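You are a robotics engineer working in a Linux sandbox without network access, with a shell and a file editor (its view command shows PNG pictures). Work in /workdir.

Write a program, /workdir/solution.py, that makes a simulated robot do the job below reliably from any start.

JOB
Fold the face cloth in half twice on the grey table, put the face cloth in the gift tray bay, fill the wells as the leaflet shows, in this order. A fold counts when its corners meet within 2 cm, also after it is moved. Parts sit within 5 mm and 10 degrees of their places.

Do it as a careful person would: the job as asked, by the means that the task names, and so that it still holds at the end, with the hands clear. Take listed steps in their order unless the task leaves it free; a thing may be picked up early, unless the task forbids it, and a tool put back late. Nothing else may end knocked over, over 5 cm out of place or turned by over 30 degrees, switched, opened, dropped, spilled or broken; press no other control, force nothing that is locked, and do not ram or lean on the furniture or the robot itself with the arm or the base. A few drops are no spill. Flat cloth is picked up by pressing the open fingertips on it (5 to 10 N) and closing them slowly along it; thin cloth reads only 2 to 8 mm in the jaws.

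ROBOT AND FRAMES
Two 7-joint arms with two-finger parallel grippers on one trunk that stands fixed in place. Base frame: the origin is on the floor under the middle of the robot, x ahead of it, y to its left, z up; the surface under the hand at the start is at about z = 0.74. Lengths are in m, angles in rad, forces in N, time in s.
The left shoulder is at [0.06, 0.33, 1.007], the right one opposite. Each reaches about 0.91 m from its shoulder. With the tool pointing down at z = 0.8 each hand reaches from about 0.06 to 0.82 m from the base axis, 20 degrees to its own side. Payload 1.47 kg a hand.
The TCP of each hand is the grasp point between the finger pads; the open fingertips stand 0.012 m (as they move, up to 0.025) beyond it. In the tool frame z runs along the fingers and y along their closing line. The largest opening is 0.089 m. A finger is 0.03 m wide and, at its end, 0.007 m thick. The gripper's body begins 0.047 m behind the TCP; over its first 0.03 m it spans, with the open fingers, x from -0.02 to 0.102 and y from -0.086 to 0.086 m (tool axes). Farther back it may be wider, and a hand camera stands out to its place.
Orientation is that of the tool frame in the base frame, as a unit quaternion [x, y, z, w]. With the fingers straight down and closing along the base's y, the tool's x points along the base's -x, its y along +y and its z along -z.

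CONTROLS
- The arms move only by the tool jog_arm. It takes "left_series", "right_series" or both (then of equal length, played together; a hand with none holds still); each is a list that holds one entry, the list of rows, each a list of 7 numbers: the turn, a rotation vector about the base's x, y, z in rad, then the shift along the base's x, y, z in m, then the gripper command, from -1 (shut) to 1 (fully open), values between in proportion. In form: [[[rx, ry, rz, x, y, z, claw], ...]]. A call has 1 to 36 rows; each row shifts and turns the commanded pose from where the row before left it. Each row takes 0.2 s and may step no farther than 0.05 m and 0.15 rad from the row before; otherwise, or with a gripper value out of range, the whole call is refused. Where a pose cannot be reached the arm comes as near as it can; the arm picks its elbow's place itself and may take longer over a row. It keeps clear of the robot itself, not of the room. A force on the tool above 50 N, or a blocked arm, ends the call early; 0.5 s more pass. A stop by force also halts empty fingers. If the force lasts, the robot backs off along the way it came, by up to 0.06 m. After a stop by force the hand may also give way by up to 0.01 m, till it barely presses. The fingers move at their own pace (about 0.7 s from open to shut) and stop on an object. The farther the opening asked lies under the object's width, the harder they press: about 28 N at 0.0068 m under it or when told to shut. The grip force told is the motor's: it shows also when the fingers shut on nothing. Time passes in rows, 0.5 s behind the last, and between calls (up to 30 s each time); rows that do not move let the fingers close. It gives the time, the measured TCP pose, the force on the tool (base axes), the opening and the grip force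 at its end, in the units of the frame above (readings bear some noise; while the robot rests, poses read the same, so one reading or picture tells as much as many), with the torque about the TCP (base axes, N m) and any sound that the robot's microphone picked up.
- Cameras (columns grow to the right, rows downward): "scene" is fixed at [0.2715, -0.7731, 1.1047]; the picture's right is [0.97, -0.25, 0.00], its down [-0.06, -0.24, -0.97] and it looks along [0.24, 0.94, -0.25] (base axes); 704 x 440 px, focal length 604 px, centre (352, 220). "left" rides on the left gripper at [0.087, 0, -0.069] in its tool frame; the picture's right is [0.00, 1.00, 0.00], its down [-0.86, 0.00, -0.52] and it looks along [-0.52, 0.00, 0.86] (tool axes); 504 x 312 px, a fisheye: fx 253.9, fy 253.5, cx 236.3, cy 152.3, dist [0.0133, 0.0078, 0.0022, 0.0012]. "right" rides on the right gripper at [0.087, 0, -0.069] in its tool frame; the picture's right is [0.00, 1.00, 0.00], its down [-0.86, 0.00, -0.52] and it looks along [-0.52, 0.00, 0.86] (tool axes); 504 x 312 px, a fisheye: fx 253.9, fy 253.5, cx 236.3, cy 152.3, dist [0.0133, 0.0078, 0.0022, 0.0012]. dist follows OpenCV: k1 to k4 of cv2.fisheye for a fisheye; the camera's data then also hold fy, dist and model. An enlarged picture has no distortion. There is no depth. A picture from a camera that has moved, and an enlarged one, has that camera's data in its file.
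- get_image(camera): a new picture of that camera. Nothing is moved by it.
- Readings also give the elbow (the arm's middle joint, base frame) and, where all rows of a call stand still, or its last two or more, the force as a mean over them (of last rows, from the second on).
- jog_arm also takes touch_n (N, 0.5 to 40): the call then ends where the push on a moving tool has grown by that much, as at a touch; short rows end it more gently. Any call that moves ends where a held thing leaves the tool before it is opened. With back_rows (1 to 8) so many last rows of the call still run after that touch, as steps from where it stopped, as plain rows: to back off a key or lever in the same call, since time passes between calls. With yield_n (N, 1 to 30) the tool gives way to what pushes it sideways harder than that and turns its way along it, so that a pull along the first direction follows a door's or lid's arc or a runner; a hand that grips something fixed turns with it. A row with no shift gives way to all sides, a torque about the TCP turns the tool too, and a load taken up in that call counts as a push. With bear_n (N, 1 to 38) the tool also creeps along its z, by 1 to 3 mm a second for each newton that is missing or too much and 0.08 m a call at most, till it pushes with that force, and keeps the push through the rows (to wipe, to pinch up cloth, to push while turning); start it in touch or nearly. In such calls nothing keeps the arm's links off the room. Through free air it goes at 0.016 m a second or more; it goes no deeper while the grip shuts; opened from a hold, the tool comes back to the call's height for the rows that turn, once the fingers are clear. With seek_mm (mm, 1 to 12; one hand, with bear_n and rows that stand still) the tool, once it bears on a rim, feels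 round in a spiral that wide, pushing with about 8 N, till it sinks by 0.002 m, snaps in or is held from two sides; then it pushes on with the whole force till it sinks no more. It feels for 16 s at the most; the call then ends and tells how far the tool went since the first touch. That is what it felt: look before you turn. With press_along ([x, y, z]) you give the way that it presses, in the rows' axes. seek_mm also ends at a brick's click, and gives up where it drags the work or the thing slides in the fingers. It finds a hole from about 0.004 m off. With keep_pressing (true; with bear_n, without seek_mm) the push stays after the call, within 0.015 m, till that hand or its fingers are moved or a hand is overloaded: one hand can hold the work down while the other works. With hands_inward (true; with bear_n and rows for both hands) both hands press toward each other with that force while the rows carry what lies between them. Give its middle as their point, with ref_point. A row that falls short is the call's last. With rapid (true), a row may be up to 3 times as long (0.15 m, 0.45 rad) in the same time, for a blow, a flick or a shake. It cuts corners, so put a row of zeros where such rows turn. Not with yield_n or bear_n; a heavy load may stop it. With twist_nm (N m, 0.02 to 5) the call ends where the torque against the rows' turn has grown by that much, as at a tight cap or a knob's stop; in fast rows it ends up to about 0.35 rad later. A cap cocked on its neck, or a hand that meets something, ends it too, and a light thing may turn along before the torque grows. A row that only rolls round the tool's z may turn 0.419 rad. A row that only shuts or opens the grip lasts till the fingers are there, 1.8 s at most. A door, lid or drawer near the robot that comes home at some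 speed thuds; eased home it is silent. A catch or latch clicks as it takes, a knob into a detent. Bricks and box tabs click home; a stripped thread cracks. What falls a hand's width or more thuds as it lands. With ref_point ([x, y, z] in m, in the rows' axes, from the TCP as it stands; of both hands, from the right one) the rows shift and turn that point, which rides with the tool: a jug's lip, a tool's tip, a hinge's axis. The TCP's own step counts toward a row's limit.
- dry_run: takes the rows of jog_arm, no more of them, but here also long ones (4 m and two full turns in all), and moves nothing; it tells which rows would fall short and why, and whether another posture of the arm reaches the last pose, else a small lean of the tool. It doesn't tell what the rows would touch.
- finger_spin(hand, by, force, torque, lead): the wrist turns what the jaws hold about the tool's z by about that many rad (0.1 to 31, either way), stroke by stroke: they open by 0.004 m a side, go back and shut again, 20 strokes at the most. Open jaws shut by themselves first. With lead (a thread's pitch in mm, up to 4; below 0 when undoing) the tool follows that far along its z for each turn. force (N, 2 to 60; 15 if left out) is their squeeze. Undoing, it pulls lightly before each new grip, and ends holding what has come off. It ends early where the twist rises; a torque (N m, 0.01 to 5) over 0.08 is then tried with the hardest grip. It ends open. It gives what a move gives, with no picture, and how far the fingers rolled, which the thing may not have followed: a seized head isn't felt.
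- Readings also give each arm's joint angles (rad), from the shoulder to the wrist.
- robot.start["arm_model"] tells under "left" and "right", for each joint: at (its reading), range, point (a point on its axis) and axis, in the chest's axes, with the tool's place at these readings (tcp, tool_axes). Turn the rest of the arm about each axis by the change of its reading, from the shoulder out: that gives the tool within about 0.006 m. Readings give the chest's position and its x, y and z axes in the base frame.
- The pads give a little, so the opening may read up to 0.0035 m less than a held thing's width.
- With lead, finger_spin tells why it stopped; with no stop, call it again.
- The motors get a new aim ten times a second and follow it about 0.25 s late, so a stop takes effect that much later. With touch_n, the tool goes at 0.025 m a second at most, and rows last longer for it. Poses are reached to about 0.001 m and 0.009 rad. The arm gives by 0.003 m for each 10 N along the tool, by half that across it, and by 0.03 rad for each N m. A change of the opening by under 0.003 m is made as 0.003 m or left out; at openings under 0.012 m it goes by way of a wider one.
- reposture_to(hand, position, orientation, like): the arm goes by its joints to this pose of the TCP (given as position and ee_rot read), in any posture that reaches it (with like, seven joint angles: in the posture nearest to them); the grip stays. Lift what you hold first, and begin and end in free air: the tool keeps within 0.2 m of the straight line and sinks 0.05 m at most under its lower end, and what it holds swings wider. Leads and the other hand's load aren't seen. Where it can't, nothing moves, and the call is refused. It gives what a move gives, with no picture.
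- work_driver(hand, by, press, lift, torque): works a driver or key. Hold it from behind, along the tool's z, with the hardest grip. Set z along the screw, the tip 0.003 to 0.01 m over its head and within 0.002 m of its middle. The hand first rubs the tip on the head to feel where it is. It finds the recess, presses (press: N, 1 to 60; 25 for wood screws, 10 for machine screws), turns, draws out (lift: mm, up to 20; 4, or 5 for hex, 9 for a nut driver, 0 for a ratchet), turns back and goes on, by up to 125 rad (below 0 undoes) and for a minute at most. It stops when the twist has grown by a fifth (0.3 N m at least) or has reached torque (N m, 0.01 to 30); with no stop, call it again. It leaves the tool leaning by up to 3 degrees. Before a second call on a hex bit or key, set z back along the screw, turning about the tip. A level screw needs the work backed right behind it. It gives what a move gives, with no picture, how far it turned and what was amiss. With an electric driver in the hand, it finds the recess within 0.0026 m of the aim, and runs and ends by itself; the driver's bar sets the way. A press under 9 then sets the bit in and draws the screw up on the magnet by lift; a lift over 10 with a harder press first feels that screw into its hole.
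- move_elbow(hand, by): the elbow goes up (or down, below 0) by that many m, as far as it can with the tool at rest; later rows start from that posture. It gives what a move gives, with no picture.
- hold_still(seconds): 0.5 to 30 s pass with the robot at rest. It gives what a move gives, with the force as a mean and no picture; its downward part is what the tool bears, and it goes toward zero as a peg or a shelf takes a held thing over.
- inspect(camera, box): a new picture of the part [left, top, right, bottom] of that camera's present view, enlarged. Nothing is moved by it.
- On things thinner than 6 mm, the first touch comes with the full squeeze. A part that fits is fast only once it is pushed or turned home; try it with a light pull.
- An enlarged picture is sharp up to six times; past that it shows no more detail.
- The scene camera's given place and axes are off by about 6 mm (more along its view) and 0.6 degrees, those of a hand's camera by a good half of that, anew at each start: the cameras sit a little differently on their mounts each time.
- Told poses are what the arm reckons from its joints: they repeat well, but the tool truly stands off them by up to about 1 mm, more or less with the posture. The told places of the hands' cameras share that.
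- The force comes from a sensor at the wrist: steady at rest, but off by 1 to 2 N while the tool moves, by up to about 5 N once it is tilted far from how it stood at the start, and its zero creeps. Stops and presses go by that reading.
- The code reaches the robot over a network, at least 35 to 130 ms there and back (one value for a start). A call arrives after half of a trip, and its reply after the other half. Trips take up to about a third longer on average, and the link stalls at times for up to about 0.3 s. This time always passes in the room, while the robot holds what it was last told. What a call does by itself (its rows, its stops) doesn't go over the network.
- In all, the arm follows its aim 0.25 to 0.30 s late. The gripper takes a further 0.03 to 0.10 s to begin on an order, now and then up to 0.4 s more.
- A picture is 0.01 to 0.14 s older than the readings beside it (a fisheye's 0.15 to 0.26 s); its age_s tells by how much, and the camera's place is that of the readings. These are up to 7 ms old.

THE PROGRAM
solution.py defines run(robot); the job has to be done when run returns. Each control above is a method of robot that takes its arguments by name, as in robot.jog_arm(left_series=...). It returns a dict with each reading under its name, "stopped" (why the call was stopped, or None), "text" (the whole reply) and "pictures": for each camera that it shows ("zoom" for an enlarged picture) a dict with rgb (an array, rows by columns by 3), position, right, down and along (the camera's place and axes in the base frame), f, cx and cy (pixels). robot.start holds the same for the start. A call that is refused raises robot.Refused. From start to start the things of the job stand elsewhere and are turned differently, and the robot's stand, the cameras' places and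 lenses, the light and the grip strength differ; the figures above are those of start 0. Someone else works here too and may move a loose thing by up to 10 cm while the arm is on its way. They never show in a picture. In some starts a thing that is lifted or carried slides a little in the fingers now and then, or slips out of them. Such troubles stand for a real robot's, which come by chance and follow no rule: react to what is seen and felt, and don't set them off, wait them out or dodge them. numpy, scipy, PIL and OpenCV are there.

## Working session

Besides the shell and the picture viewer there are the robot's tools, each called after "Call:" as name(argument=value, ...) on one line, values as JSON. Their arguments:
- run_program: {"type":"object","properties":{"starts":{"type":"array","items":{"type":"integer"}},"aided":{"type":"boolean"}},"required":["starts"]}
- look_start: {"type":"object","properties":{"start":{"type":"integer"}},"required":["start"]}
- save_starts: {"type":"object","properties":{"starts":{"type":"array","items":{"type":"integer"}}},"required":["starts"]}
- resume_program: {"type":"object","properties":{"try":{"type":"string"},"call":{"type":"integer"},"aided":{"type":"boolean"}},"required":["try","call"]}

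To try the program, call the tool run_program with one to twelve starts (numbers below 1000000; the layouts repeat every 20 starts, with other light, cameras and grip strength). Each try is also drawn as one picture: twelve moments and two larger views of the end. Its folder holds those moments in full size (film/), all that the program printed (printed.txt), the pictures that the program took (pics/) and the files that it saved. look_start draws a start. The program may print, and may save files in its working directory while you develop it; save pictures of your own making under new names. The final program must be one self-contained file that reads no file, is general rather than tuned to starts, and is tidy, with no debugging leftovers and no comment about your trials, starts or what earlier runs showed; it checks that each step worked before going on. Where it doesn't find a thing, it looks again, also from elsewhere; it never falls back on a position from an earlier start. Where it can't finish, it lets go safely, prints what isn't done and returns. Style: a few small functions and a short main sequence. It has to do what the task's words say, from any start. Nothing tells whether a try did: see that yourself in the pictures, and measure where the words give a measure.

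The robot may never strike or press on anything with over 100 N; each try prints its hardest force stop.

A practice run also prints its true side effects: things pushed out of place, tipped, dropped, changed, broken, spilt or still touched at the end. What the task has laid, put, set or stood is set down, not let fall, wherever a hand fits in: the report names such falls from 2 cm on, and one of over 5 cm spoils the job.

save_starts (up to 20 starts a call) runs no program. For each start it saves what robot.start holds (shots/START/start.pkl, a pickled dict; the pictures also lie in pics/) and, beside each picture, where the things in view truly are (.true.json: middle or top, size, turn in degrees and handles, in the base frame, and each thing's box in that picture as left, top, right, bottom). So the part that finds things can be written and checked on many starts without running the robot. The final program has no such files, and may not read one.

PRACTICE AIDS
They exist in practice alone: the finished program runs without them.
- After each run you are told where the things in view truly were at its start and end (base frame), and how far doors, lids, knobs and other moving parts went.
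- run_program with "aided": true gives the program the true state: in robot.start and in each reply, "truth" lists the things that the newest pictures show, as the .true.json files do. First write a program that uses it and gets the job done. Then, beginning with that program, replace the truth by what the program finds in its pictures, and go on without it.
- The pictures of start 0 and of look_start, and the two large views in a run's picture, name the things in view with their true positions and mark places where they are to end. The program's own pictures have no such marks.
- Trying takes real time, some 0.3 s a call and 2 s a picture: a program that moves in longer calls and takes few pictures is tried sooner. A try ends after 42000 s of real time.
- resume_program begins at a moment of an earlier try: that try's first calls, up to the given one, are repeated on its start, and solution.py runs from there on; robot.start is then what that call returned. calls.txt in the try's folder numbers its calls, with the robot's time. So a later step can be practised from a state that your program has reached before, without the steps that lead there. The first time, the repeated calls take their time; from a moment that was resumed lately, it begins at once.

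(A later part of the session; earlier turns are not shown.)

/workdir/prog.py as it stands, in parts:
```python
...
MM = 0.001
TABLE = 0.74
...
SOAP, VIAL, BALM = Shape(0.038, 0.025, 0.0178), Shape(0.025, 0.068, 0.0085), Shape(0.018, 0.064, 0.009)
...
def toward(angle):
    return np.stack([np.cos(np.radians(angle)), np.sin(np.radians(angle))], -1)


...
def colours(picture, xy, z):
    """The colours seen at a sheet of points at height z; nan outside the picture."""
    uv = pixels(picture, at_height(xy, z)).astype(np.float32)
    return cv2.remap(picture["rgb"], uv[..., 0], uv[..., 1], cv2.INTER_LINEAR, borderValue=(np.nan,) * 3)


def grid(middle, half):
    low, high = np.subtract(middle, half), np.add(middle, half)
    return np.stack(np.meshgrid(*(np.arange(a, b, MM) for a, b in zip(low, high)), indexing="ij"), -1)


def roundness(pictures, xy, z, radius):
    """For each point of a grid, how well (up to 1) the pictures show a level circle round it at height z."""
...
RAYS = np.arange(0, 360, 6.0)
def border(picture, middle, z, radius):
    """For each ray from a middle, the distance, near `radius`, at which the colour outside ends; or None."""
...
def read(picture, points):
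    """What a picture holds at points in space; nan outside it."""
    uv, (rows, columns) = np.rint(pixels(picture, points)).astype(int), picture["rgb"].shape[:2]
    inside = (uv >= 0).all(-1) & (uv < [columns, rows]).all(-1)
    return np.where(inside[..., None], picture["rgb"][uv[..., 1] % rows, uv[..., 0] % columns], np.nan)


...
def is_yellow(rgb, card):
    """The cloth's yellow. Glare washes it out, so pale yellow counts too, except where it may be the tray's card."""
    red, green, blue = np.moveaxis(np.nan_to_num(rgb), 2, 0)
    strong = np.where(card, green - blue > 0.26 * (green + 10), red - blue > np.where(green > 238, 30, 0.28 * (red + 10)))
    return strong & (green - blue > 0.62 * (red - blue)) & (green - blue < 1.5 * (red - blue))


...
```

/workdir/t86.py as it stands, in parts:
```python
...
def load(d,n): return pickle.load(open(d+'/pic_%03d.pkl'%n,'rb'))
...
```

```bash
cd /workdir; cat pp.py; for s in 300 309 325 328 336 323 327 338 334 315 322 326; do n=$(grep OVERH runs/051_start$s/log.txt | cut -d' ' -f2); echo runs/051_start$s/pic_$(printf %03d $n).pkl; done > v/oh.txt; cat v/oh.txt; python pp.py 4 300 $(cat v/oh.txt)
```

```text
"""pp.py cols h run/pic_*.pkl -> v/a.png"""
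import sys,pickle,numpy as np,cv2
from PIL import Image
cols,h=int(sys.argv[1]),int(sys.argv[2]); ims=[]
for f in sys.argv[3:]:
    p=pickle.load(open(f,'rb'))[0]; im=np.clip(p['rgb'].astype(np.float32),0,255).astype(np.uint8)
    im=cv2.resize(im,(int(im.shape[1]*h/im.shape[0]),h),interpolation=cv2.INTER_AREA)
    cv2.putText(im,f.split('/')[-2][4:]+' '+f.split('_')[-1][:3],(3,14),0,.5,(255,0,255),1); ims.append(im)
w=max(i.shape[1] for i in ims); rows=(len(ims)+cols-1)//cols
out=np.zeros((rows*h,cols*w,3),np.uint8)
for k,i in enumerate(ims): out[k//cols*h:k//cols*h+h,k%cols*w:k%cols*w+i.shape[1]]=i
Image.fromarray(out).save('v/a.png'); print(out.shape)
runs/051_start300/pic_123.pkl
runs/051_start309/pic_123.pkl
runs/051_start325/pic_106.pkl
runs/051_start328/pic_113.pkl
runs/051_start336/pic_103.pkl
runs/051_start323/pic_113.pkl
runs/051_start327/pic_103.pkl
runs/051_start338/pic_113.pkl
runs/051_start334/pic_299.pkl
runs/051_start315/pic_103.pkl
runs/051_start322/pic_113.pkl
runs/051_start326/pic_113.pkl
(900, 1200, 3)/workdir/pp.py:6: RuntimeWarning: invalid value encountered in cast
  p=pickle.load(open(f,'rb'))[0]; im=np.clip(p['rgb'].astype(np.float32),0,255).astype(np.uint8)
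```

View /workdir/v/a.png

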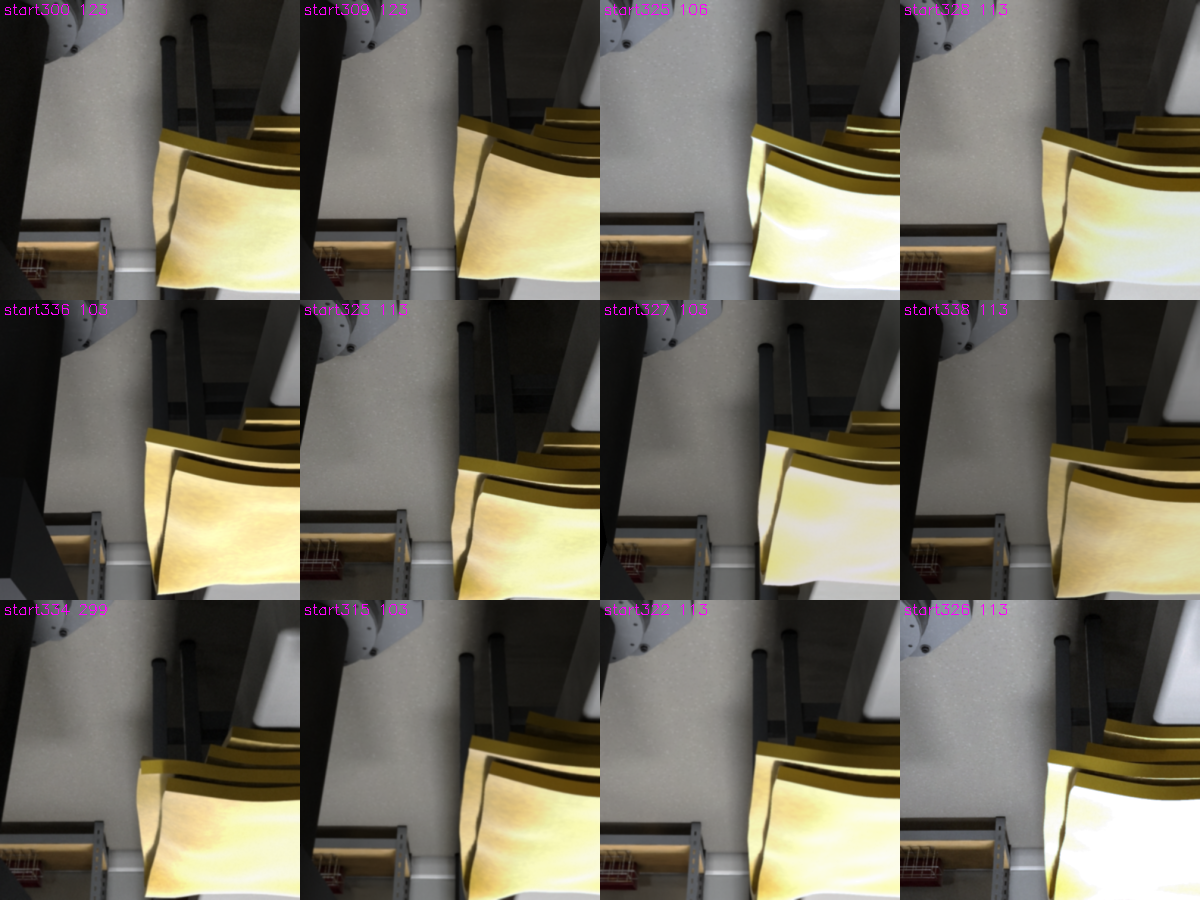

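```bash
cd /workdir; cat src/d_scene.py
```

```text
# ---------------------------------------------------------------- tray, table and parts

Part = namedtuple("Part", "kind at lobe", defaults=(None,))  # lobe: the heading of one of a soap's twelve lobes
CLOSE = 0.2  # parts and wells are sighted from the same distance, so that what is left of the camera's error cancels


def well_circle(well, filled):
    """Height and radius of the circle that a well shows: its rim, or the top of its part."""
    return (FLOOR + well.shape.height, well.shape.top) if filled else (FOAM, well.shape.width / 2 + 0.7 * MM)


def find_tray(picture, near, within, filled=()):
    """The tray's (x, y, angle) from the pattern of its wells, or None. Given a rough angle, half of them will do."""
    xy = grid(near[:2], within + 0.12)
    circles = [well_circle(well, well in filled) for well in WELLS]
    scores = {c: roundness([picture], xy, *c) for c in set(circles)}
    lenient = {c: cv2.dilate(score, np.ones((3, 3))) for c, score in scores.items()}
    local = np.array([well.at for well in WELLS])
    angles = np.arange(0, 360, 1.5) if len(near) == 2 else near[2] + np.arange(-30, 31, 1.0)
    needed = 10 if len(near) == 2 else 5
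    best, tray = 0, None
    for anchor in (1, 4):
        offsets = local - local[anchor]
        turned = offsets[:, :1, None] * toward(angles) + offsets[:, 1:, None] * toward(angles + 90)
        for start in peaks(scores[circles[anchor]], xy, 0.25)[:20]:
            cells = np.clip(np.rint((start + turned - xy[0, 0]) / MM).astype(int), 0, np.array(xy.shape[:2]) - 1)
            seen = np.array([lenient[c][cell[:, 0], cell[:, 1]] for c, cell in zip(circles, cells)])
            fits = seen.mean(0) * ((seen > 0.3).sum(0) >= needed)
            angle = angles[fits.argmax()]
            origin = on_tray(np.r_[start, angle], -local[anchor])
            if fits.max() > best and abs(origin - near[:2]).max() < within:
                best, tray = fits.max(), np.r_[origin, wrap(angle)]
    return tray


def search_tray(arms, filled=()):
    for spot in ((0.62, -0.1), (0.55, 0.1), (0.55, -0.35), (0.7, -0.2), (0.4, -0.1)):
        picture = arms.look("right", at_height(spot, FOAM), 0, 0.42, 0.28, lean=30, slant=10)
        tray = find_tray(picture, spot, 0.22, filled)
        if tray is not None:
            return tray
    raise Trouble("the gift tray was not found")


def calibrate(arms, pictures, tray):
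    """Finds how each camera really sits on its mount, and the tray's place, from the wells' rims seen from several sides."""
    sightings = []
    for picture in pictures:
        seen = find_tray(picture, tray, 0.025)
        middles = {} if seen is None else {w.at: circle(picture, on_tray(seen, w.at), *well_circle(w, False)) for w in WELLS}
        wells = [at for at in middles if middles[at] is not None]
        if wells:
            sightings.append((picture, wells, pixels(picture, at_height([middles[at] for at in wells], FOAM))))

    def misfit(x):
        error, plays = {"left": x[:6], "right": x[6:12]}, x[15:].reshape(-1, 2)  # in each posture the arm stands off a little
        misses = [pixels(remounted(picture, error[picture["hand"]]), at_height(on_tray(x[12:15], wells) + play, FOAM)) - uv
                  for (picture, wells, uv), play in zip(sightings, plays)]
        return np.r_[np.arcsinh(5 * np.vstack(misses)).ravel(), x[:12] / np.tile([0.003] * 2 + [0.006] * 4, 2), x[15:] / (0.7 * MM)]

    x = least_squares(misfit, np.r_[np.zeros(12), tray, np.zeros(2 * len(sightings))], x_scale="jac").x
    arms.mount = {"left": x[:6], "right": x[6:12]}
    return x[12:15]


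def front_edge(pictures, tray, nearest):
    """The x of the table's front edge: the straight border just before the nearest part that all pictures agree on."""
    xy = grid((nearest - 0.04, tray[1] + 0.15), (0.04, 0.25))
    steps = [abs(np.gradient(np.log(colours(p, xy, TABLE).mean(2) + 10), axis=0)) for p in pictures]
    strength = np.ma.median(np.ma.median(np.ma.masked_invalid(steps), axis=2), axis=0).filled(0)
    return xy[gaussian_filter1d(strength, 1.5).argmax(), 0, 0]


def is_brown(hue, saturation, brightness):
    """The vials' brown, which is redder than the tray's card."""
    return (abs(wrap(hue - 11)) < 13) & (saturation > 0.28) & (brightness < 180)


def is_white(hue, saturation, brightness):
    """A balm's white. It is never darker than the table, as the round end of its shadow is."""
    return (saturation < 0.2) & (brightness > max(120, 0.95 * np.ma.median(np.ma.masked_equal(brightness, 0))))


def is_soap(kind, hue, saturation):
    return (abs(wrap(hue - SOAP_HUES[kind])) < 12) & (saturation > 0.3)


def find_parts(pictures, xy, least=0.42, ground=TABLE):
    """The upright parts within a grid, the clearest first: round tops of the right colour, a vial's over a brown shoulder."""
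    soap, balm = (roundness(pictures, xy, ground + shape.height, shape.top) for shape in (SOAP, BALM))
    sides = tints(pictures, xy, ground + 0.018)
    scores = {kind: soap * (share(sides, 0.016, lambda h, s, v: is_soap(kind, h, s)) > 0.4) for kind in SOAP_HUES}
    tops = tints(pictures, xy, ground + 0.066)
    scores["balm"] = balm * (share(tops, 0.005, is_white) > 0.75)
    shoulders = tints(pictures, xy, ground + 0.044)
    on, beside = (share(shoulders, radius, is_brown) for radius in (0.0105, 0.018))
    cap = np.clip(4 * cv2.dilate(roundness(pictures, xy, ground + VIAL.height, VIAL.top), np.ones((5, 5))), 0, 1.25)
    scores["vial"] = (1.5 * on - beside) * cap * share(tops, 0.005, lambda h, s, v: (s < 0.25) | (v < 50))
    found = [(score[tuple(np.rint((at - xy[0, 0]) / MM).astype(int))] + (kind != "balm"), Part(kind, at))
             for kind, score in scores.items() for at in peaks(score, xy, least)]
    parts = []
    for _, part in sorted(found, key=lambda item: -item[0]):
        if all(dist(part.at, p.at) > (SHAPES[part.kind].width + SHAPES[p.kind].width) / 2 - 3 * MM for p in parts):
            parts.append(part)
    return parts


class Scene:
    """What is known of the table: tray, front edge, cloth, standing and fallen parts, filled wells, and where a part was lost."""

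    def __init__(self, arms):
        self.arms, self.filled, self.fallen, self.cloth = arms, [], [], np.zeros((1, 2))
        arms.travel(left=REST["left"]._replace(opening=OPEN), right=Via(arms.pose("right")[0] + 0.03 * UP, None, OPEN))
        self.tray = search_tray(arms)
        pictures = self.overview()
        wells = at_height(on_tray(self.tray, (0, -0.02)), FOAM)
        close = [arms.look("right", wells, facing, CLOSE, 0.13) for facing in (90, 0, -90)]
        arms.travel(right=REST["right"])
        between = at_height(self.tray[:2] + [-0.08, 0.1], FOAM)
        pictures += [arms.look("left", between, facing, 0.42, 0.28, 35, 15) for facing in (-90, -10)]
        close += [arms.look("left", wells, facing, CLOSE, 0.13) for facing in (-70, 0)]
        arms.travel(left=REST["left"])
        self.tray = calibrate(arms, pictures + close, self.tray)
        pictures = [remounted(picture, arms.mount[picture["hand"]]) for picture in pictures]
        self.front = self.lost = self.tray[:2] + [-0.13, 0.17]
        self.note_parts(pictures)
        self.edge = front_edge(pictures, self.tray, min([part.at[0] for part in self.parts] + [self.tray[0] - 0.2]))

    def overview(self):
        """Three pictures of the table before the tray, from different sides."""
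        views = (((-0.17, 0.20), 0, 22, 5), ((-0.17, 0.08), 170, 8, -20), ((-0.16, 0.02), 80, 22, 5))
        return [self.arms.look("right", at_height(self.tray[:2] + shift, TABLE), facing, 0.4, 0.28, lean, slant)
                for shift, facing, lean, slant in views]

    def all_round(self, xy):
        """Three slanting pictures of a place. Near the robot the hand keeps to the side."""
        facing = outward("right", xy) if xy[0] > 0.5 else 75
        return [self.arms.look("right", at_height(xy, FOAM), facing, 0.28, 0.13, slant + 17, slant, aside)
                for slant, aside in ((-10, -24), (24, 0), (-10, 24))]

    def facing(self):
        """How the hand faces at the wells: across the tray, away from the robot."""
        return (self.tray[2] + 90) % 180 - 90

    def missing(self):
        """The kinds of the parts that neither stand on the table nor sit in their wells."""
        kinds = [well.kind for well in WELLS if well not in self.filled]
        for part in self.parts:
            kinds.remove(part.kind)
        return kinds

    def note_parts(self, pictures):
        self.parts = []
        for part in find_parts(pictures, grid(self.front, (0.2, 0.38))):
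            if part.kind in self.missing() and off_tray(self.tray, part.at) > 0:
                self.parts.append(part)

    def note_tray(self):
        self.arms.asked["right"] = OPEN
        picture = self.arms.look("right", at_height(self.tray[:2], FOAM), 0, 0.36, 0.24, 26, 5)
        tray = find_tray(picture, self.tray, 0.12, self.filled)
        self.tray = search_tray(self.arms, self.filled) if tray is None else tray

    def note_wells(self):
        """Sees which wells hold their part. One that is not known to be seated is tried with the fingertips."""
        middle = on_tray(self.tray, (0, -0.03))
        parts = find_parts(self.all_round(middle), grid(middle, 0.13), 0.3, FLOOR)
        seen = [well for well in WELLS if any(p.kind == well.kind and dist(p.at, on_tray(self.tray, well.at)) < 0.008 for p in parts)]
        self.filled = [well for well in seen if well in self.filled or press_home(self, well)]
        self.arms.asked["right"] = OPEN

    def note_cloth(self, outline):
        middle = outline.mean(0)
        self.cloth = np.vstack([middle + scale * (outline[::20] - middle) for scale in (0.85, 0.5, 0.15)])

    def standing(self):
        """Place, radius and top of each part, loose or in its well."""
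        parts = [(p.at, SHAPES[p.kind], TABLE) for p in self.parts]
        parts += [(on_tray(self.tray, well.at), well.shape, FLOOR) for well in self.filled]
        return [(at, shape.width / 2, ground + shape.height) for at, shape, ground in parts]

    def off_cloth(self, xy):
        return KDTree(self.cloth).query(xy)[0] - 0.015

    def obstacles(self, xy):
        """For each thing on the table, how far the places lie beside it, and the height of its top."""
        off = off_tray(self.tray, xy)
        things = [(off, FOAM), (np.maximum(off, -off - 0.004), WALL), (self.off_cloth(xy), TABLE + 0.04)]
        things += [(dist(xy, stray.middle[:2]) - 0.035, stray.middle[2] + 0.03) for stray in self.fallen]
        return things + [(dist(xy, at) - radius, top) for at, radius, top in self.standing()]

    def room(self, points):
        """The least gap between a set of points in space and the things on the table."""
        gaps = [np.maximum(beside, points[..., 2] - top) for beside, top in self.obstacles(points[..., :2])]
        return np.min(gaps, 0).min(-1)
```

```bash
cd /workdir; for d in runs/051_*; do echo "$d drops $(grep -c ^DROP $d/log.txt) lost $(grep -c ^LOST $d/log.txt) gripNone $(grep -c 'grip None' $d/log.txt) strays $(grep -c 'does not stand' $d/log.txt) $(grep -c CAP $d/log.txt) $(grep END $d/log.txt)"; grep PRINT $d/log.txt | grep -v 'does not stand\|slipped out'; done; ls runs/051_start334/pic_3[234]*
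```

```text
runs/051_start300 drops 5 lost 0 gripNone 0 strays 4 1 END t=1058 red 1/0/0/y1 ora 1/0/0/y2 yel 1/0/0/y1 gre 2/0/0/y2 blu 1/0/0/y-3 pur 1/0/0/y-1 via 39/0/0 via 2/0/0 bal 1/0/0 bal 1/0/0 bal 2/0/0
runs/051_start309 drops 4 lost 1 gripNone 4 strays 4 1 END t=1070 red 2/0/0/y-2 ora 1/0/0/y-1 yel 1/0/0/y7 gre 1/0/0/y-2 blu 1/0/0/y-1 pur 2/0/0/y-2 via 3/0/0 via 2/0/0 bal 2/0/0 bal 2/0/0 bal 35/0/0
runs/051_start315 drops 4 lost 0 gripNone 0 strays 3 0 END t=868 red 1/0/0/y2 ora 1/0/0/y1 yel 2/0/0/y3 gre 0/0/0/y-2 blu 1/0/0/y-3 pur 1/0/0/y1 via 0/0/0 via 2/0/0 bal 1/0/0 bal 0/0/0 bal 0/0/0
runs/051_start322 drops 3 lost 0 gripNone 0 strays 1 0 END t=838 red 0/0/0/y2 ora 0/0/0/y2 yel 1/0/0/y-2 gre 2/0/0/y0 blu 1/0/0/y-2 pur 1/0/0/y1 via 1/0/0 via 0/0/0 bal 2/0/0 bal 2/0/0 bal 0/0/0
runs/051_start323 drops 1 lost 0 gripNone 0 strays 1 0 END t=640 red 0/0/0/y-1 ora 1/0/0/y1 yel 1/0/0/y-3 gre 0/0/0/y-6 blu 0/0/0/y-2 pur 2/0/0/y1 via 1/0/0 via 1/0/0 bal 1/0/0 bal 2/0/0 bal 1/0/0
runs/051_start325 drops 2 lost 0 gripNone 0 strays 1 0 END t=734 red 1/0/0/y2 ora 1/0/0/y-1 yel 1/0/0/y0 gre 1/0/0/y-6 blu 2/0/0/y-1 pur 1/0/0/y-5 via 1/0/0 via 1/0/0 bal 2/0/0 bal 0/0/0 bal 0/0/0
runs/051_start326 drops 2 lost 0 gripNone 0 strays 1 0 END t=634 red 1/0/0/y2 ora 1/0/0/y-1 yel 1/0/0/y1 gre 2/0/0/y-2 blu 2/0/0/y0 pur 2/0/0/y-3 via 2/0/0 via 2/0/0 bal 1/0/0 bal 1/0/0 bal 0/0/0
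runs/051_start327 drops 3 lost 0 gripNone 0 strays 4 0 END t=1061 red 0/0/0/y-2 ora 0/0/0/y3 yel 0/0/0/y-2 gre 0/0/0/y3 blu 1/0/0/y-2 pur 0/0/0/y-2 via 0/0/0 via 1/0/0 bal 0/0/0 bal 2/0/0 bal 2/0/0
runs/051_start328 drops 3 lost 0 gripNone 0 strays 4 0 END t=1033 red 0/0/0/y2 ora 0/0/0/y-1 yel 0/0/0/y-2 gre 1/0/0/y2 blu 0/0/0/y3 pur 0/0/0/y2 via 2/0/0 via 1/0/0 bal 0/0/0 bal 1/0/0 bal 0/0/0
runs/051_start334 drops 1 lost 1 gripNone 1 strays 4 1 END t=1011 red 1/0/0/y0 ora 0/0/0/y-7 yel 265/-4/0/y14 gre 87/-4/0/y4 blu 236/-4/0/y-13 pur 327/-4/0/y-2 via 368/-4/0 via 344/-4/0 bal 259/-4/0 bal 236/-4/0 bal 217/-4/0
runs/051_start336 drops 2 lost 0 gripNone 0 strays 1 0 END t=598 red 1/0/0/y0 ora 1/0/0/y0 yel 0/0/0/y-1 gre 1/0/0/y2 blu 1/0/0/y1 pur 1/0/0/y0 via 0/0/0 via 2/0/0 bal 0/0/0 bal 1/0/0 bal 0/0/0
runs/051_start338 drops 3 lost 1 gripNone 0 strays 2 0 END t=869 red 0/0/0/y-2 ora 1/0/0/y2 yel 0/0/0/y0 gre 2/0/0/y2 blu 1/0/0/y1 pur 1/0/0/y-2 via 1/0/0 via 0/0/0 bal 1/0/0 bal 1/0/0 bal 0/0/0
runs/051_start334/pic_324.pkl
runs/051_start334/pic_327.pkl
runs/051_start334/pic_330.pkl
runs/051_start334/pic_333.pkl
runs/051_start334/pic_336.pkl
runs/051_start334/pic_339.pkl
runs/051_start334/pic_342.pkl
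runs/051_start334/pic_345.pkl
runs/051_start334/pic_348.pkl
```

```bash
cd /workdir; for s in 327 328; do echo == $s; grep -v 'LOOK\|fill .* True\|REPOST\|!!\|settled' runs/051_start$s/log.txt | cut -c1-150; done
```

```text
== 327
GOAL 0.085
OVERHANG 103 29.0
TAKE 106 True w10.0
LAY 106 20
167-178 t=281 fill green False
178-202 t=309 tidy_up filled 3 missing []
DROP 249 t376 9 [ 0.6385 -0.1397  0.7834]
238-250 t=378 fill purple False
PRINT 271 A part does not stand on the table (purple); looking for it.
271-280 t=414 sight_stray 0.73 purple at [ 587 -183   33] tilt 100 head -24 | true tilt 102 yaw -110 err [0 2 2]
280-289 t=425 sight_stray 0.72 purple at [ 587 -184   33] tilt 101 head -28 | true tilt 102 yaw -110 err [0 1 2]
296-299 t=442 set_down vial True [0.3699 0.0116]
306-309 t=456 set_down balm True [0.4819 0.0356]
309-318 t=466 sight_stray 0.73 purple at [ 588 -184   33] tilt 102 head -24 | true tilt 102 yaw -110 err [1 1 2]
321-322 t=474 grip [-0.0003  0.      0.0213] w37.7 [-25.   0.]
318-328 t=484 move_aside [ 0.4065 -0.1771] TURN
328-337 t=493 sight_stray 0.74 purple at [ 413 -184   19] tilt 90 head 89 | true tilt 90 yaw 0 err [1 0 0]
343-344 t=505 grip [-0.0063  0.      0.0169] w37.7 [ 90. -30.]
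340-347 t=512 tip_over facing 89
347-356 t=520 sight_stray 0.71 purple at [ 413 -183   13] tilt 0 head -146 | true tilt 0 yaw -8 err [0 1 1]
362-363 t=531 grip [-0.0007  0.      0.0214] w37.7 [-0.  0.]
359-369 t=540 move_aside [ 0.4137 -0.1853] free
369-378 t=549 sight_stray 0.70 purple at [ 415 -185   13] tilt 0 head -88 | true tilt 0 yaw -8 err [1 1 1]
250-381 t=553 tidy_up filled 5 missing []
DROP 410 t595 5 [ 0.4868 -0.0173  0.7568]
399-411 t=597 fill vial False
PRINT 432 A part does not stand on the table (vial); looking for it.
432-441 t=632 sight_stray 0.49 vial at [405  53  13] tilt 89 head 164 | true tilt 90 yaw 74 err [0 1 0]
441-450 t=642 sight_stray 0.55 vial at [403  52  13] tilt 90 head 166 | true tilt 90 yaw 74 err [-2  0  0]
457-458 t=657 grip [-0.0197 -0.      0.013 ] w24.8 [-13.  -0.]
453-464 t=670 move_aside [ 0.4065 -0.177 ] TURN
464-473 t=679 sight_stray 0.54 vial at [ 407 -178   15] tilt 86 head -90 | true tilt 90 yaw -180 err [ 0 -3  3]
482-483 t=700 grip [-0.0079 -0.      0.0177] w24.8 [90. 60.]
476-486 t=706 tip_over facing 89
486-495 t=714 sight_stray 1.00 vial at [ 407 -177   34] tilt 0 head 0 | true tilt 0 yaw 98 err [0 1 0]
PRINT 498 A part does not stand on the table (balm); looking for it.
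498-507 t=726 sight_stray 0.65 balm at [446 -29  12] tilt 89 head -123 | true tilt 90 yaw -34 err [0 1 3]
517-520 t=746 set_down vial True [0.4179 0.0466]
520-529 t=755 sight_stray 0.61 balm at [446 -30  12] tilt 88 head -123 | true tilt 90 yaw -34 err [0 0 3]
536-537 t=768 grip [ 0.0353 -0.      0.0172] w18.1 [56. -0.]
532-543 t=782 move_aside [ 0.4066 -0.1772] TURN
543-552 t=791 sight_stray 0.74 balm at [ 409 -176   11] tilt 90 head 89 | true tilt 90 yaw 0 err [1 1 2]
558-559 t=803 grip [-0.0099  0.      0.0194] w18.1 [90. 60.]
555-562 t=810 tip_over facing 89
562-571 t=818 sight_stray 1.00 balm at [ 409 -175   32] tilt 0 head 0 | true tilt 0 yaw -35 err [0 2 0]
411-574 t=822 tidy_up filled 6 missing []
DROP 643 t926 12 [ 0.5885 -0.183   0.7728]
632-644 t=928 fill balm False
PRINT 665 A part does not stand on the table (balm); looking for it.
665-674 t=962 sight_stray 1.00 balm at [ 556 -174   48] tilt 0 head 0 | true tilt 0 yaw 153 err [1 1 2]
677-678 t=971 grip [-0.0004 -0.      0.0249] w18.1 [50.  0.]
674-684 t=981 move_aside [ 0.4787 -0.1754] free
684-693 t=989 sight_stray 1.00 balm at [ 478 -173   32] tilt 0 head 0 | true tilt 0 yaw 103 err [0 2 0]
644-696 t=994 tidy_up filled 9 missing []
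END t=1061 red 0/0/0/y-2 ora 0/0/0/y3 yel 0/0/0/y-2 gre 0/0/0/y3 blu 1/0/0/y-2 pur 0/0/0/y-2 via 0/0/0 via 1/0/0 bal 0/0/0 bal 2/0/0 bal 2/0/0
REAL 3703
== 328
GOAL 0.09
47-50 t=70 set_down vial True [0.4211 0.0668]
OVERHANG 113 2.0
TAKE 116 True w10.0
LAY 116 50
DROP 227 t349 13 [ 0.6971 -0.2491  0.7783]
216-228 t=351 fill purple False
PRINT 249 A part does not stand on the table (purple); looking for it.
249-261 t=391 sight_stray 0.76 purple at [ 653 -307   16] tilt 10 head 84 | true tilt 0 yaw -115 err [ 1 -1  4]
261-270 t=401 sight_stray 0.76 purple at [ 653 -305   16] tilt 8 head 78 | true tilt 0 yaw -115 err [1 1 4]
276-277 t=413 grip [-0.0009 -0.      0.0225] w37.6 [40. -0.]
273-283 t=423 move_aside [ 0.5288 -0.2483] free
283-292 t=433 sight_stray 0.71 purple at [ 528 -246   13] tilt 1 head -105 | true tilt 0 yaw -154 err [1 1 1]
299-300 t=446 grip [-0.0005 -0.      0.0306] w36.7 [20. -0.]
295-306 t=454 move_aside [ 0.5285 -0.2447] free
306-315 t=464 sight_stray 0.71 purple at [ 529 -244   13] tilt 1 head -97 | true tilt 0 yaw -173 err [1 1 1]
PRINT 318 A part does not stand on the table (balm); looking for it.
318-327 t=478 sight_stray 0.69 balm at [ 517 -194   10] tilt 90 head -80 | true tilt 90 yaw -170 err [1 0 1]
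337-340 t=501 set_down purple True [ 0.4411 -0.1602]
340-349 t=510 sight_stray 0.69 balm at [ 517 -195   10] tilt 90 head 99 | true tilt 90 yaw -170 err [ 1 -1  1]
356-357 t=523 grip [-0.0005 -0.      0.017 ] w18.0 [99.  0.]
352-363 t=534 move_aside [ 0.4816 -0.2282] TURN
363-372 t=542 sight_stray 0.72 balm at [ 482 -228   10] tilt 90 head -90 | true tilt 90 yaw 180 err [0 0 1]
378-379 t=554 grip [0.0086 0.     0.0202] w17.5 [ 89. -30.]
375-382 t=561 tip_over facing 89
382-391 t=569 sight_stray 1.00 balm at [ 483 -227   32] tilt 0 head 0 | true tilt 0 yaw -154 err [1 0 0]
228-394 t=574 tidy_up filled 5 missing []
DROP 423 t616 16 [ 0.7335 -0.2285  0.772 ]
412-424 t=617 fill vial False
PRINT 445 A part does not stand on the table (vial); looking for it.
445-454 t=650 sight_stray 0.58 vial at [ 741 -232   30] tilt 95 head -36 | true tilt 90 yaw -131 err [ 4 -3  4]
461-464 t=667 set_down balm True [ 0.4851 -0.0442]
464-473 t=676 sight_stray 0.57 vial at [ 741 -232   28] tilt 98 head -35 | true tilt 90 yaw -131 err [ 4 -3  2]
477-478 t=685 grip [-0.0051  0.      0.0214] w24.8 [-36.   0.]
473-484 t=697 move_aside [ 0.4823 -0.2285] TURN
484-493 t=706 sight_stray 0.49 vial at [ 486 -235   13] tilt 91 head 87 | true tilt 90 yaw 0 err [2 0 0]
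500-501 t=720 grip [0.0005 0.     0.013 ] w24.8 [88.  0.]
496-507 t=730 move_aside [ 0.4822 -0.2285] TURN
507-516 t=738 sight_stray 0.50 vial at [ 481 -229   14] tilt 92 head 88 | true tilt 90 yaw 0 err [2 0 1]
522-523 t=751 grip [0.0066 0.     0.0178] w24.8 [ 89. -30.]
519-526 t=757 tip_over facing 88
526-535 t=765 sight_stray 1.00 vial at [ 483 -228   34] tilt 0 head 0 | true tilt 0 yaw -32 err [1 1 0]
424-538 t=769 tidy_up filled 6 missing []
DROP 621 t895 15 [ 0.5913 -0.2335  0.7801]
610-622 t=896 fill balm False
PRINT 643 A part does not stand on the table (balm); looking for it.
643-652 t=930 sight_stray 0.70 balm at [ 622 -247   28] tilt 73 head -22 | true tilt 73 yaw 61 err [ 1 -1  1]
656-657 t=939 grip [ 0.0141 -0.      0.0217] w18.0 [-23.  -0.]
652-663 t=953 move_aside [ 0.4939 -0.228 ] TURN
663-672 t=962 sight_stray 0.71 balm at [ 495 -228   11] tilt 88 head 89 | true tilt 90 yaw 180 err [2 0 2]
678-679 t=973 grip [ 0.0092 -0.      0.0204] w18.0 [ 90. -30.]
675-682 t=980 tip_over facing 89
682-691 t=988 sight_stray 1.00 balm at [ 495 -228   32] tilt 0 head 0 | true tilt 0 yaw 160 err [1 1 0]
622-694 t=992 tidy_up filled 10 missing []
END t=1033 red 0/0/0/y2 ora 0/0/0/y-1 yel 0/0/0/y-2 gre 1/0/0/y2 blu 0/0/0/y3 pur 0/0/0/y2 via 2/0/0 via 1/0/0 bal 0/0/0 bal 1/0/0 bal 0/0/0
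REAL 3594
```

```bash
cd /workdir; python pp.py 3 500 runs/051_start334/pic_33[69].pkl runs/051_start334/pic_342.pkl 2>/dev/null
```

```text
(500, 1500, 3)
```

View /workdir/v/a.png

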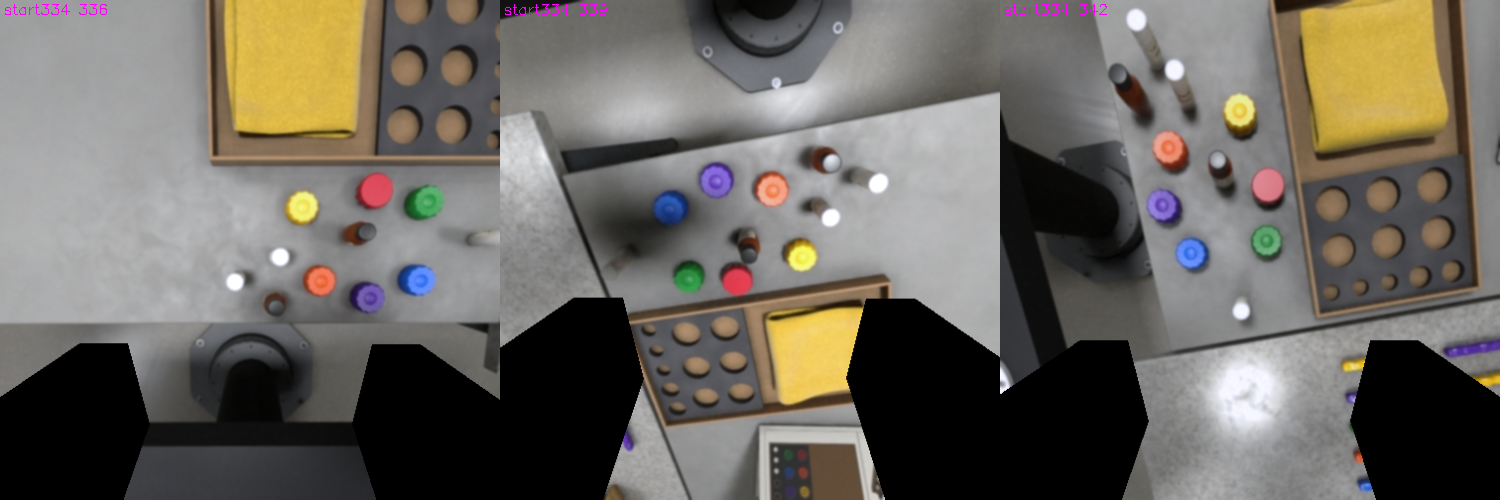

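```bash
cd /workdir; grep -n 'settled' runs/051_start328/log.txt runs/051_start327/log.txt | cut -c1-170; python pp.py 3 400 runs/051_start328/pic_24[369].pkl runs/051_start328/pic_295.pkl runs/051_start328/pic_273.pkl runs/051_start327/pic_359.pkl 2>/dev/null; cat src/c_see.py | sed -n 60,128p
```

```text
runs/051_start328/log.txt:25:270-273 t=404 settled None
runs/051_start328/log.txt:29:292-295 t=436 settled None
runs/051_start328/log.txt:33:315-318 t=468 settled purple at [ 529 -244   12] tilt 0 head 0 | true tilt 0 yaw -173 err [1 1 0]
runs/051_start328/log.txt:36:327-330 t=481 settled balm at [ 517 -194    9] tilt 90 head 99 | true tilt 90 yaw -170 err [1 0 0]
runs/051_start328/log.txt:39:349-352 t=514 settled balm at [ 517 -195    9] tilt 90 head 99 | true tilt 90 yaw -170 err [ 1 -1  0]
runs/051_start328/log.txt:43:372-375 t=546 settled balm at [ 482 -228    9] tilt 90 head 89 | true tilt 90 yaw 180 err [0 0 0]
runs/051_start328/log.txt:47:391-394 t=574 settled balm at [ 483 -227   32] tilt 0 head 0 | true tilt 0 yaw -154 err [1 0 0]
runs/051_start328/log.txt:54:454-454 t=650 settled None
runs/051_start328/log.txt:57:473-473 t=676 settled None
runs/051_start328/log.txt:61:493-496 t=711 settled vial at [ 486 -235   12] tilt 90 head 87 | true tilt 90 yaw 0 err [ 2  0 -1]
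runs/051_start328/log.txt:65:516-519 t=743 settled vial at [ 481 -229   12] tilt 90 head 88 | true tilt 90 yaw 0 err [ 2  0 -1]
runs/051_start328/log.txt:69:535-538 t=769 settled vial at [ 483 -228   34] tilt 0 head 0 | true tilt 0 yaw -32 err [1 1 0]
runs/051_start328/log.txt:79:652-652 t=930 settled None
runs/051_start328/log.txt:83:672-675 t=965 settled balm at [ 495 -228    9] tilt 90 head 89 | true tilt 90 yaw 180 err [2 0 0]
runs/051_start328/log.txt:87:691-694 t=992 settled balm at [ 495 -228   32] tilt 0 head 0 | true tilt 0 yaw 160 err [1 1 0]
runs/051_start327/log.txt:16:199-202 t=309 settled green at [472 101  12] tilt 0 head 0 | true tilt 0 yaw 83 err [0 2 0]
runs/051_start327/log.txt:25:289-289 t=425 settled None
runs/051_start327/log.txt:29:318-318 t=466 settled None
runs/051_start327/log.txt:33:337-340 t=498 settled purple at [ 413 -184   19] tilt 90 head 89 | true tilt 90 yaw 0 err [1 0 0]
runs/051_start327/log.txt:37:356-359 t=524 settled None
runs/051_start327/log.txt:41:378-381 t=553 settled purple at [ 415 -185   12] tilt 0 head 0 | true tilt 0 yaw -8 err [1 1 0]
runs/051_start327/log.txt:49:450-453 t=647 settled vial at [403  52  12] tilt 90 head 166 | true tilt 90 yaw 74 err [-2  0 -1]
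runs/051_start327/log.txt:53:473-476 t=683 settled vial at [ 407 -178   12] tilt 90 head -90 | true tilt 90 yaw -180 err [ 0 -3  0]
runs/051_start327/log.txt:59:495-498 t=718 settled vial at [ 407 -177   34] tilt 0 head 0 | true tilt 0 yaw 98 err [0 1 0]
runs/051_start327/log.txt:62:507-510 t=730 settled balm at [446 -29   9] tilt 90 head -123 | true tilt 90 yaw -34 err [0 1 0]
runs/051_start327/log.txt:65:529-532 t=759 settled balm at [446 -30   9] tilt 90 head -123 | true tilt 90 yaw -34 err [0 0 0]
runs/051_start327/log.txt:69:552-555 t=795 settled balm at [ 409 -176    9] tilt 90 head -90 | true tilt 90 yaw 0 err [1 1 0]
runs/051_start327/log.txt:73:571-574 t=822 settled balm at [ 409 -175   32] tilt 0 head 0 | true tilt 0 yaw -35 err [0 2 0]
runs/051_start327/log.txt:82:674-674 t=962 settled None
runs/051_start327/log.txt:86:693-696 t=994 settled balm at [ 478 -173   32] tilt 0 head 0 | true tilt 0 yaw 103 err [0 2 0]
(800, 1200, 3)

def grid(middle, half):
    low, high = np.subtract(middle, half), np.add(middle, half)
    return np.stack(np.meshgrid(*(np.arange(a, b, MM) for a, b in zip(low, high)), indexing="ij"), -1)


def roundness(pictures, xy, z, radius):
    """For each point of a grid, how well (up to 1) the pictures show a level circle round it at height z."""
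    total, count = 0, 0
    for picture in pictures:
        dx, dy = np.gradient(colours(picture, xy, z), axis=(0, 1))
        edge = ((dx + 1j * dy) ** 2).sum(2)
        count, edge = count + np.isfinite(edge), np.nan_to_num(edge)
        total = total + edge / (abs(edge) + 60)
    edge = total / np.maximum(count, min(2, len(pictures)))
    span = np.arange(-int(radius / MM) - 4, int(radius / MM) + 5)
    offset = span[:, None] + 1j * span
    ring = np.exp(-0.5 * ((abs(offset) - radius / MM) / 1.1) ** 2)
    ring = ring / ring.sum() * np.exp(2j * np.angle(offset))
    return cv2.filter2D(edge.real, -1, ring.real) + cv2.filter2D(edge.imag, -1, ring.imag)


def tints(pictures, xy, z):
    """Hue, saturation and brightness that each picture shows at a grid of points at height z."""
    seen = [colours(picture, xy, z) for picture in pictures]
    return [(np.isfinite(rgb[..., 0]), *cv2.split(cv2.cvtColor(np.nan_to_num(rgb), cv2.COLOR_RGB2HSV))) for rgb in seen]


def share(sheets, radius, test):
    """For each point of the grid, the share of a ring round it whose tints pass a test."""
    passed = sum(shown & test(*hsv) for shown, *hsv in sheets) / np.maximum(sum(shown for shown, *_ in sheets), min(2, len(sheets)))
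    span = np.arange(-20, 21)
    ring = np.exp(-0.5 * (abs(span[:, None] + 1j * span) - radius / MM) ** 2)
    return cv2.filter2D(passed, -1, ring / ring.sum())


def peaks(score, xy, least):
    top = (score >= cv2.dilate(score, np.ones((25, 25)))) & (score > least)
    return xy[top][np.argsort(-score[top])]


RAYS = np.arange(0, 360, 6.0)


def border(picture, middle, z, radius):
    """For each ray from a middle, the distance, near `radius`, at which the colour outside ends; or None."""
    radii = np.arange(radius + 4 * MM, radius - 4 * MM, -0.2 * MM)
    seen = np.log(colours(picture, middle + toward(RAYS)[:, None] * radii[:, None], z) + 10)
    if np.isnan(seen).any():
        return None
    change = dist(seen, seen[:, :5].mean(1, keepdims=True))
    return radii[(change > np.minimum(0.5 * change.max(1, keepdims=True), 0.3)).argmax(1)]


def circle(picture, middle, z, radius):
    """The exact middle of a level circle near `middle`, or None."""
    terms = np.c_[toward(RAYS), np.ones(len(RAYS))]
    for _ in range(3):
        edge, kept = border(picture, middle, z, radius), np.ones(len(RAYS), bool)
        if edge is None:
            return None
        for _ in range(4):
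            fit = np.linalg.lstsq(terms[kept], edge[kept], rcond=None)[0]
            miss = abs(terms @ fit - edge)
            kept = miss < max(0.5 * MM, 2 * np.median(miss))
        middle = middle + fit[:2]
    return middle if np.median(miss) < 0.2 * MM + 0.03 * radius and abs(fit[2] - radius) < 2 * MM else None
```

View /workdir/v/a.png

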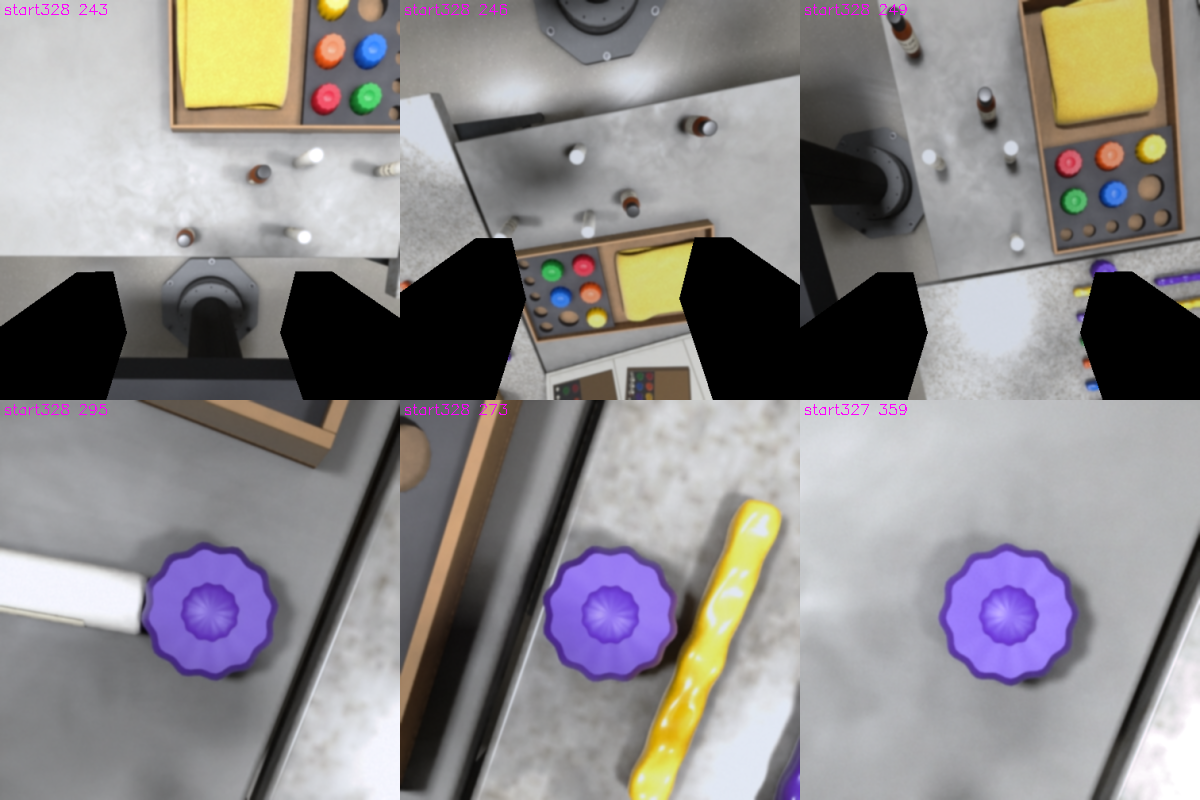

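```bash
cd /workdir; cat > t90.py <<'EOF'
import pickle,numpy as np,prog as P,glob,re
from prog import *
np.set_printoptions(suppress=True,precision=2,linewidth=200)
def circ(picture, middle, z, radius):
    terms = np.c_[toward(RAYS), np.ones(len(RAYS))]
    for _ in range(3):
        edge, kept = border(picture, middle, z, radius), np.ones(len(RAYS), bool)
        if edge is None: return None
        for _ in range(4):
            fit = np.linalg.lstsq(terms[kept], edge[kept], rcond=None)[0]
            miss = abs(terms @ fit - edge)
            kept = miss < max(0.5 * MM, 2 * np.median(miss))
        middle = middle + fit[:2]
    return np.median(miss)*1000,(fit[2]-radius)*1000
for d in sorted(glob.glob('runs/05[01]_*')):
    L=open(d+'/log.txt').read().split('\n')
    for i,l in enumerate(L):
        m=re.match(r'(\d+)-(\d+) t=\d+ settled (.*)',l)
        if m and m[1]!=m[2] and not re.match('vial|balm',m[3]):
            p=pickle.load(open(d+'/pic_%03d.pkl'%int(m[2]),'rb'))[0]; p['rgb']=p['rgb'].astype(np.float32)
            if abs(p['point'][2]-TABLE-SOAP.height)>.002: continue
            r=circ(p,p['point'][:2],TABLE+SOAP.height,SOAP.width/2-.7*MM); xy=grid(p['point'][:2],.045)
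            print(d[-3:],m[2],m[3][:6],np.array(r) if r else r,'round %.2f'%roundness([p],xy,TABLE+SOAP.height,SOAP.top)[35:55,35:55].max(),'|',L[i-1][-60:] if m[3]=='None' else '')
EOF
python3 t90.py
```

```text
304 265 purple [0.57 0.65] round 0.77 | 
309 200 orange [0.57 0.51] round 0.80 | 
311 266 purple [0.47 0.3 ] round 0.78 | 
322 213 green  [0.72 0.71] round 0.75 | 
322 247 green  [0.7  0.75] round 0.74 | 
327 202 green  [0.41 0.22] round 0.80 | 
327 359 None [0.83 0.82] round 0.75 | -183   13] tilt 0 head -146 | true tilt 0 yaw -8 err [0 1 1]
327 381 purple [0.65 0.99] round 0.75 | 
328 273 None [1.21 1.81] round 0.74 | -305   16] tilt 8 head 78 | true tilt 0 yaw -115 err [1 1 4]
328 295 None [0.87 0.53] round 0.70 | 46   13] tilt 1 head -105 | true tilt 0 yaw -154 err [1 1 1]
328 318 purple [0.67 0.58] round 0.71 | 
334 345 red at [0.47 1.91] round 0.78 | 
334 357 red at [0.42 1.92] round 0.78 | 
334 379 red at [0.61 1.86] round 0.78 | 
334 401 red at [0.12 0.73] round 0.79 | 
334 425 red at [0.69 1.19] round 0.77 | 
334 690 yellow [0.01 0.81] round 0.81 | 
338 212 green  [0.55 0.52] round 0.78 | 
```

```bash
cd /workdir; cat > t91.py <<'EOF'
import pickle,numpy as np,prog as P,glob,re,ast
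from prog import *
import matplotlib; matplotlib.use('Agg'); import matplotlib.pyplot as plt
cases=[]
for d in sorted(glob.glob('runs/05[01]_*')):
    L=open(d+'/log.txt').read().split('\n'); n=None
    for l in L:
        if l.startswith('LOOK') and '[[' in l and n is None: c=np.array(ast.literal_eval(l[l.index('[['):]))*1000
        if l.startswith('OVERH') or (l.startswith('CU') and l.split()[2]=='-62'): n=int(l.split()[1])
    p=pickle.load(open(d+'/pic_%03d.pkl'%n,'rb'))[0]; p['rgb']=p['rgb'].astype(np.float32)
    c=c[np.argsort(c[:,2])]; cases.append((d[5:8]+'_'+d[-3:],p,c))
pickle.dump(cases,open('v/oh.pkl','wb'))
fig,ax=plt.subplots(4,6,figsize=(18,10))
for (name,p,c),a in zip(cases,ax.ravel()):
    xy=grid(p['point'][:2],(.04,.05)); m=cv2.medianBlur(is_yellow(colours(p,xy,TABLE),False).astype(np.uint8),3)
    a.imshow(m.T,origin='lower'); a.set_title('%s true %.0f'%(name,c[0,0]-c[:,0].min()))
plt.tight_layout(); plt.savefig('v/a.png',dpi=80)
EOF
python3 t91.py
```

```text
Traceback (most recent call last):
  File "/workdir/t91.py", line 3, in <module>
    import matplotlib; matplotlib.use('Agg'); import matplotlib.pyplot as plt
    ^^^^^^^^^^^^^^^^^
ModuleNotFoundError: No module named 'matplotlib'
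```

View /workdir/v/a.png

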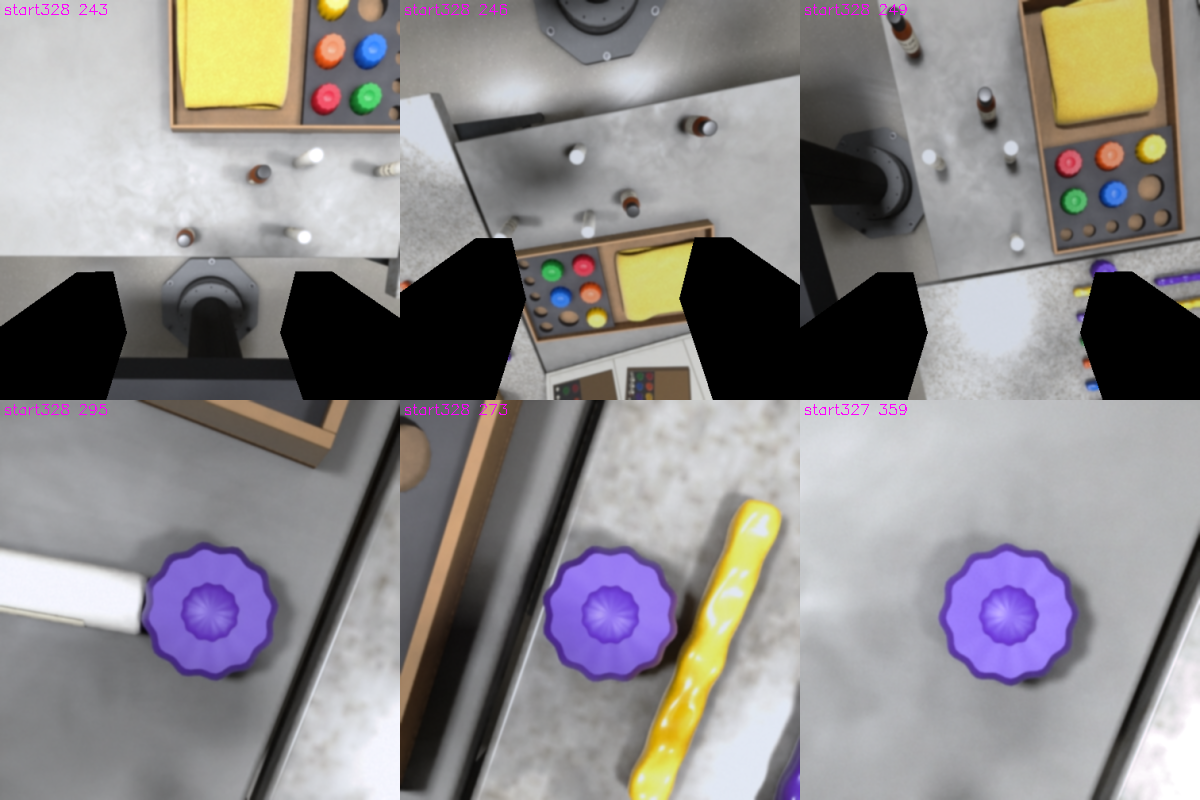

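```bash
cd /workdir; sed -i '/matplotlib/d;/^fig,ax/,$d' t91.py; cat >> t91.py <<'EOF'
ims=[]
for name,p,c in cases:
    xy=grid(p['point'][:2],(.04,.05)); m=cv2.medianBlur(is_yellow(colours(p,xy,TABLE),False).astype(np.uint8),3)
    im=cv2.resize(np.ascontiguousarray(m.T[::-1]*200+30),(240,300),interpolation=cv2.INTER_NEAREST); im[:,:2]=255
    cv2.putText(im,'%s true %.0f'%(name,c[0,0]-c[:,0].min()),(5,15),0,.5,255,1); ims.append(im)
cv2.imwrite('v/a.png',np.vstack([np.hstack(ims[i:i+6]) for i in range(0,24,6)]))
EOF
python3 t91.py
```

```text
(no output)
```

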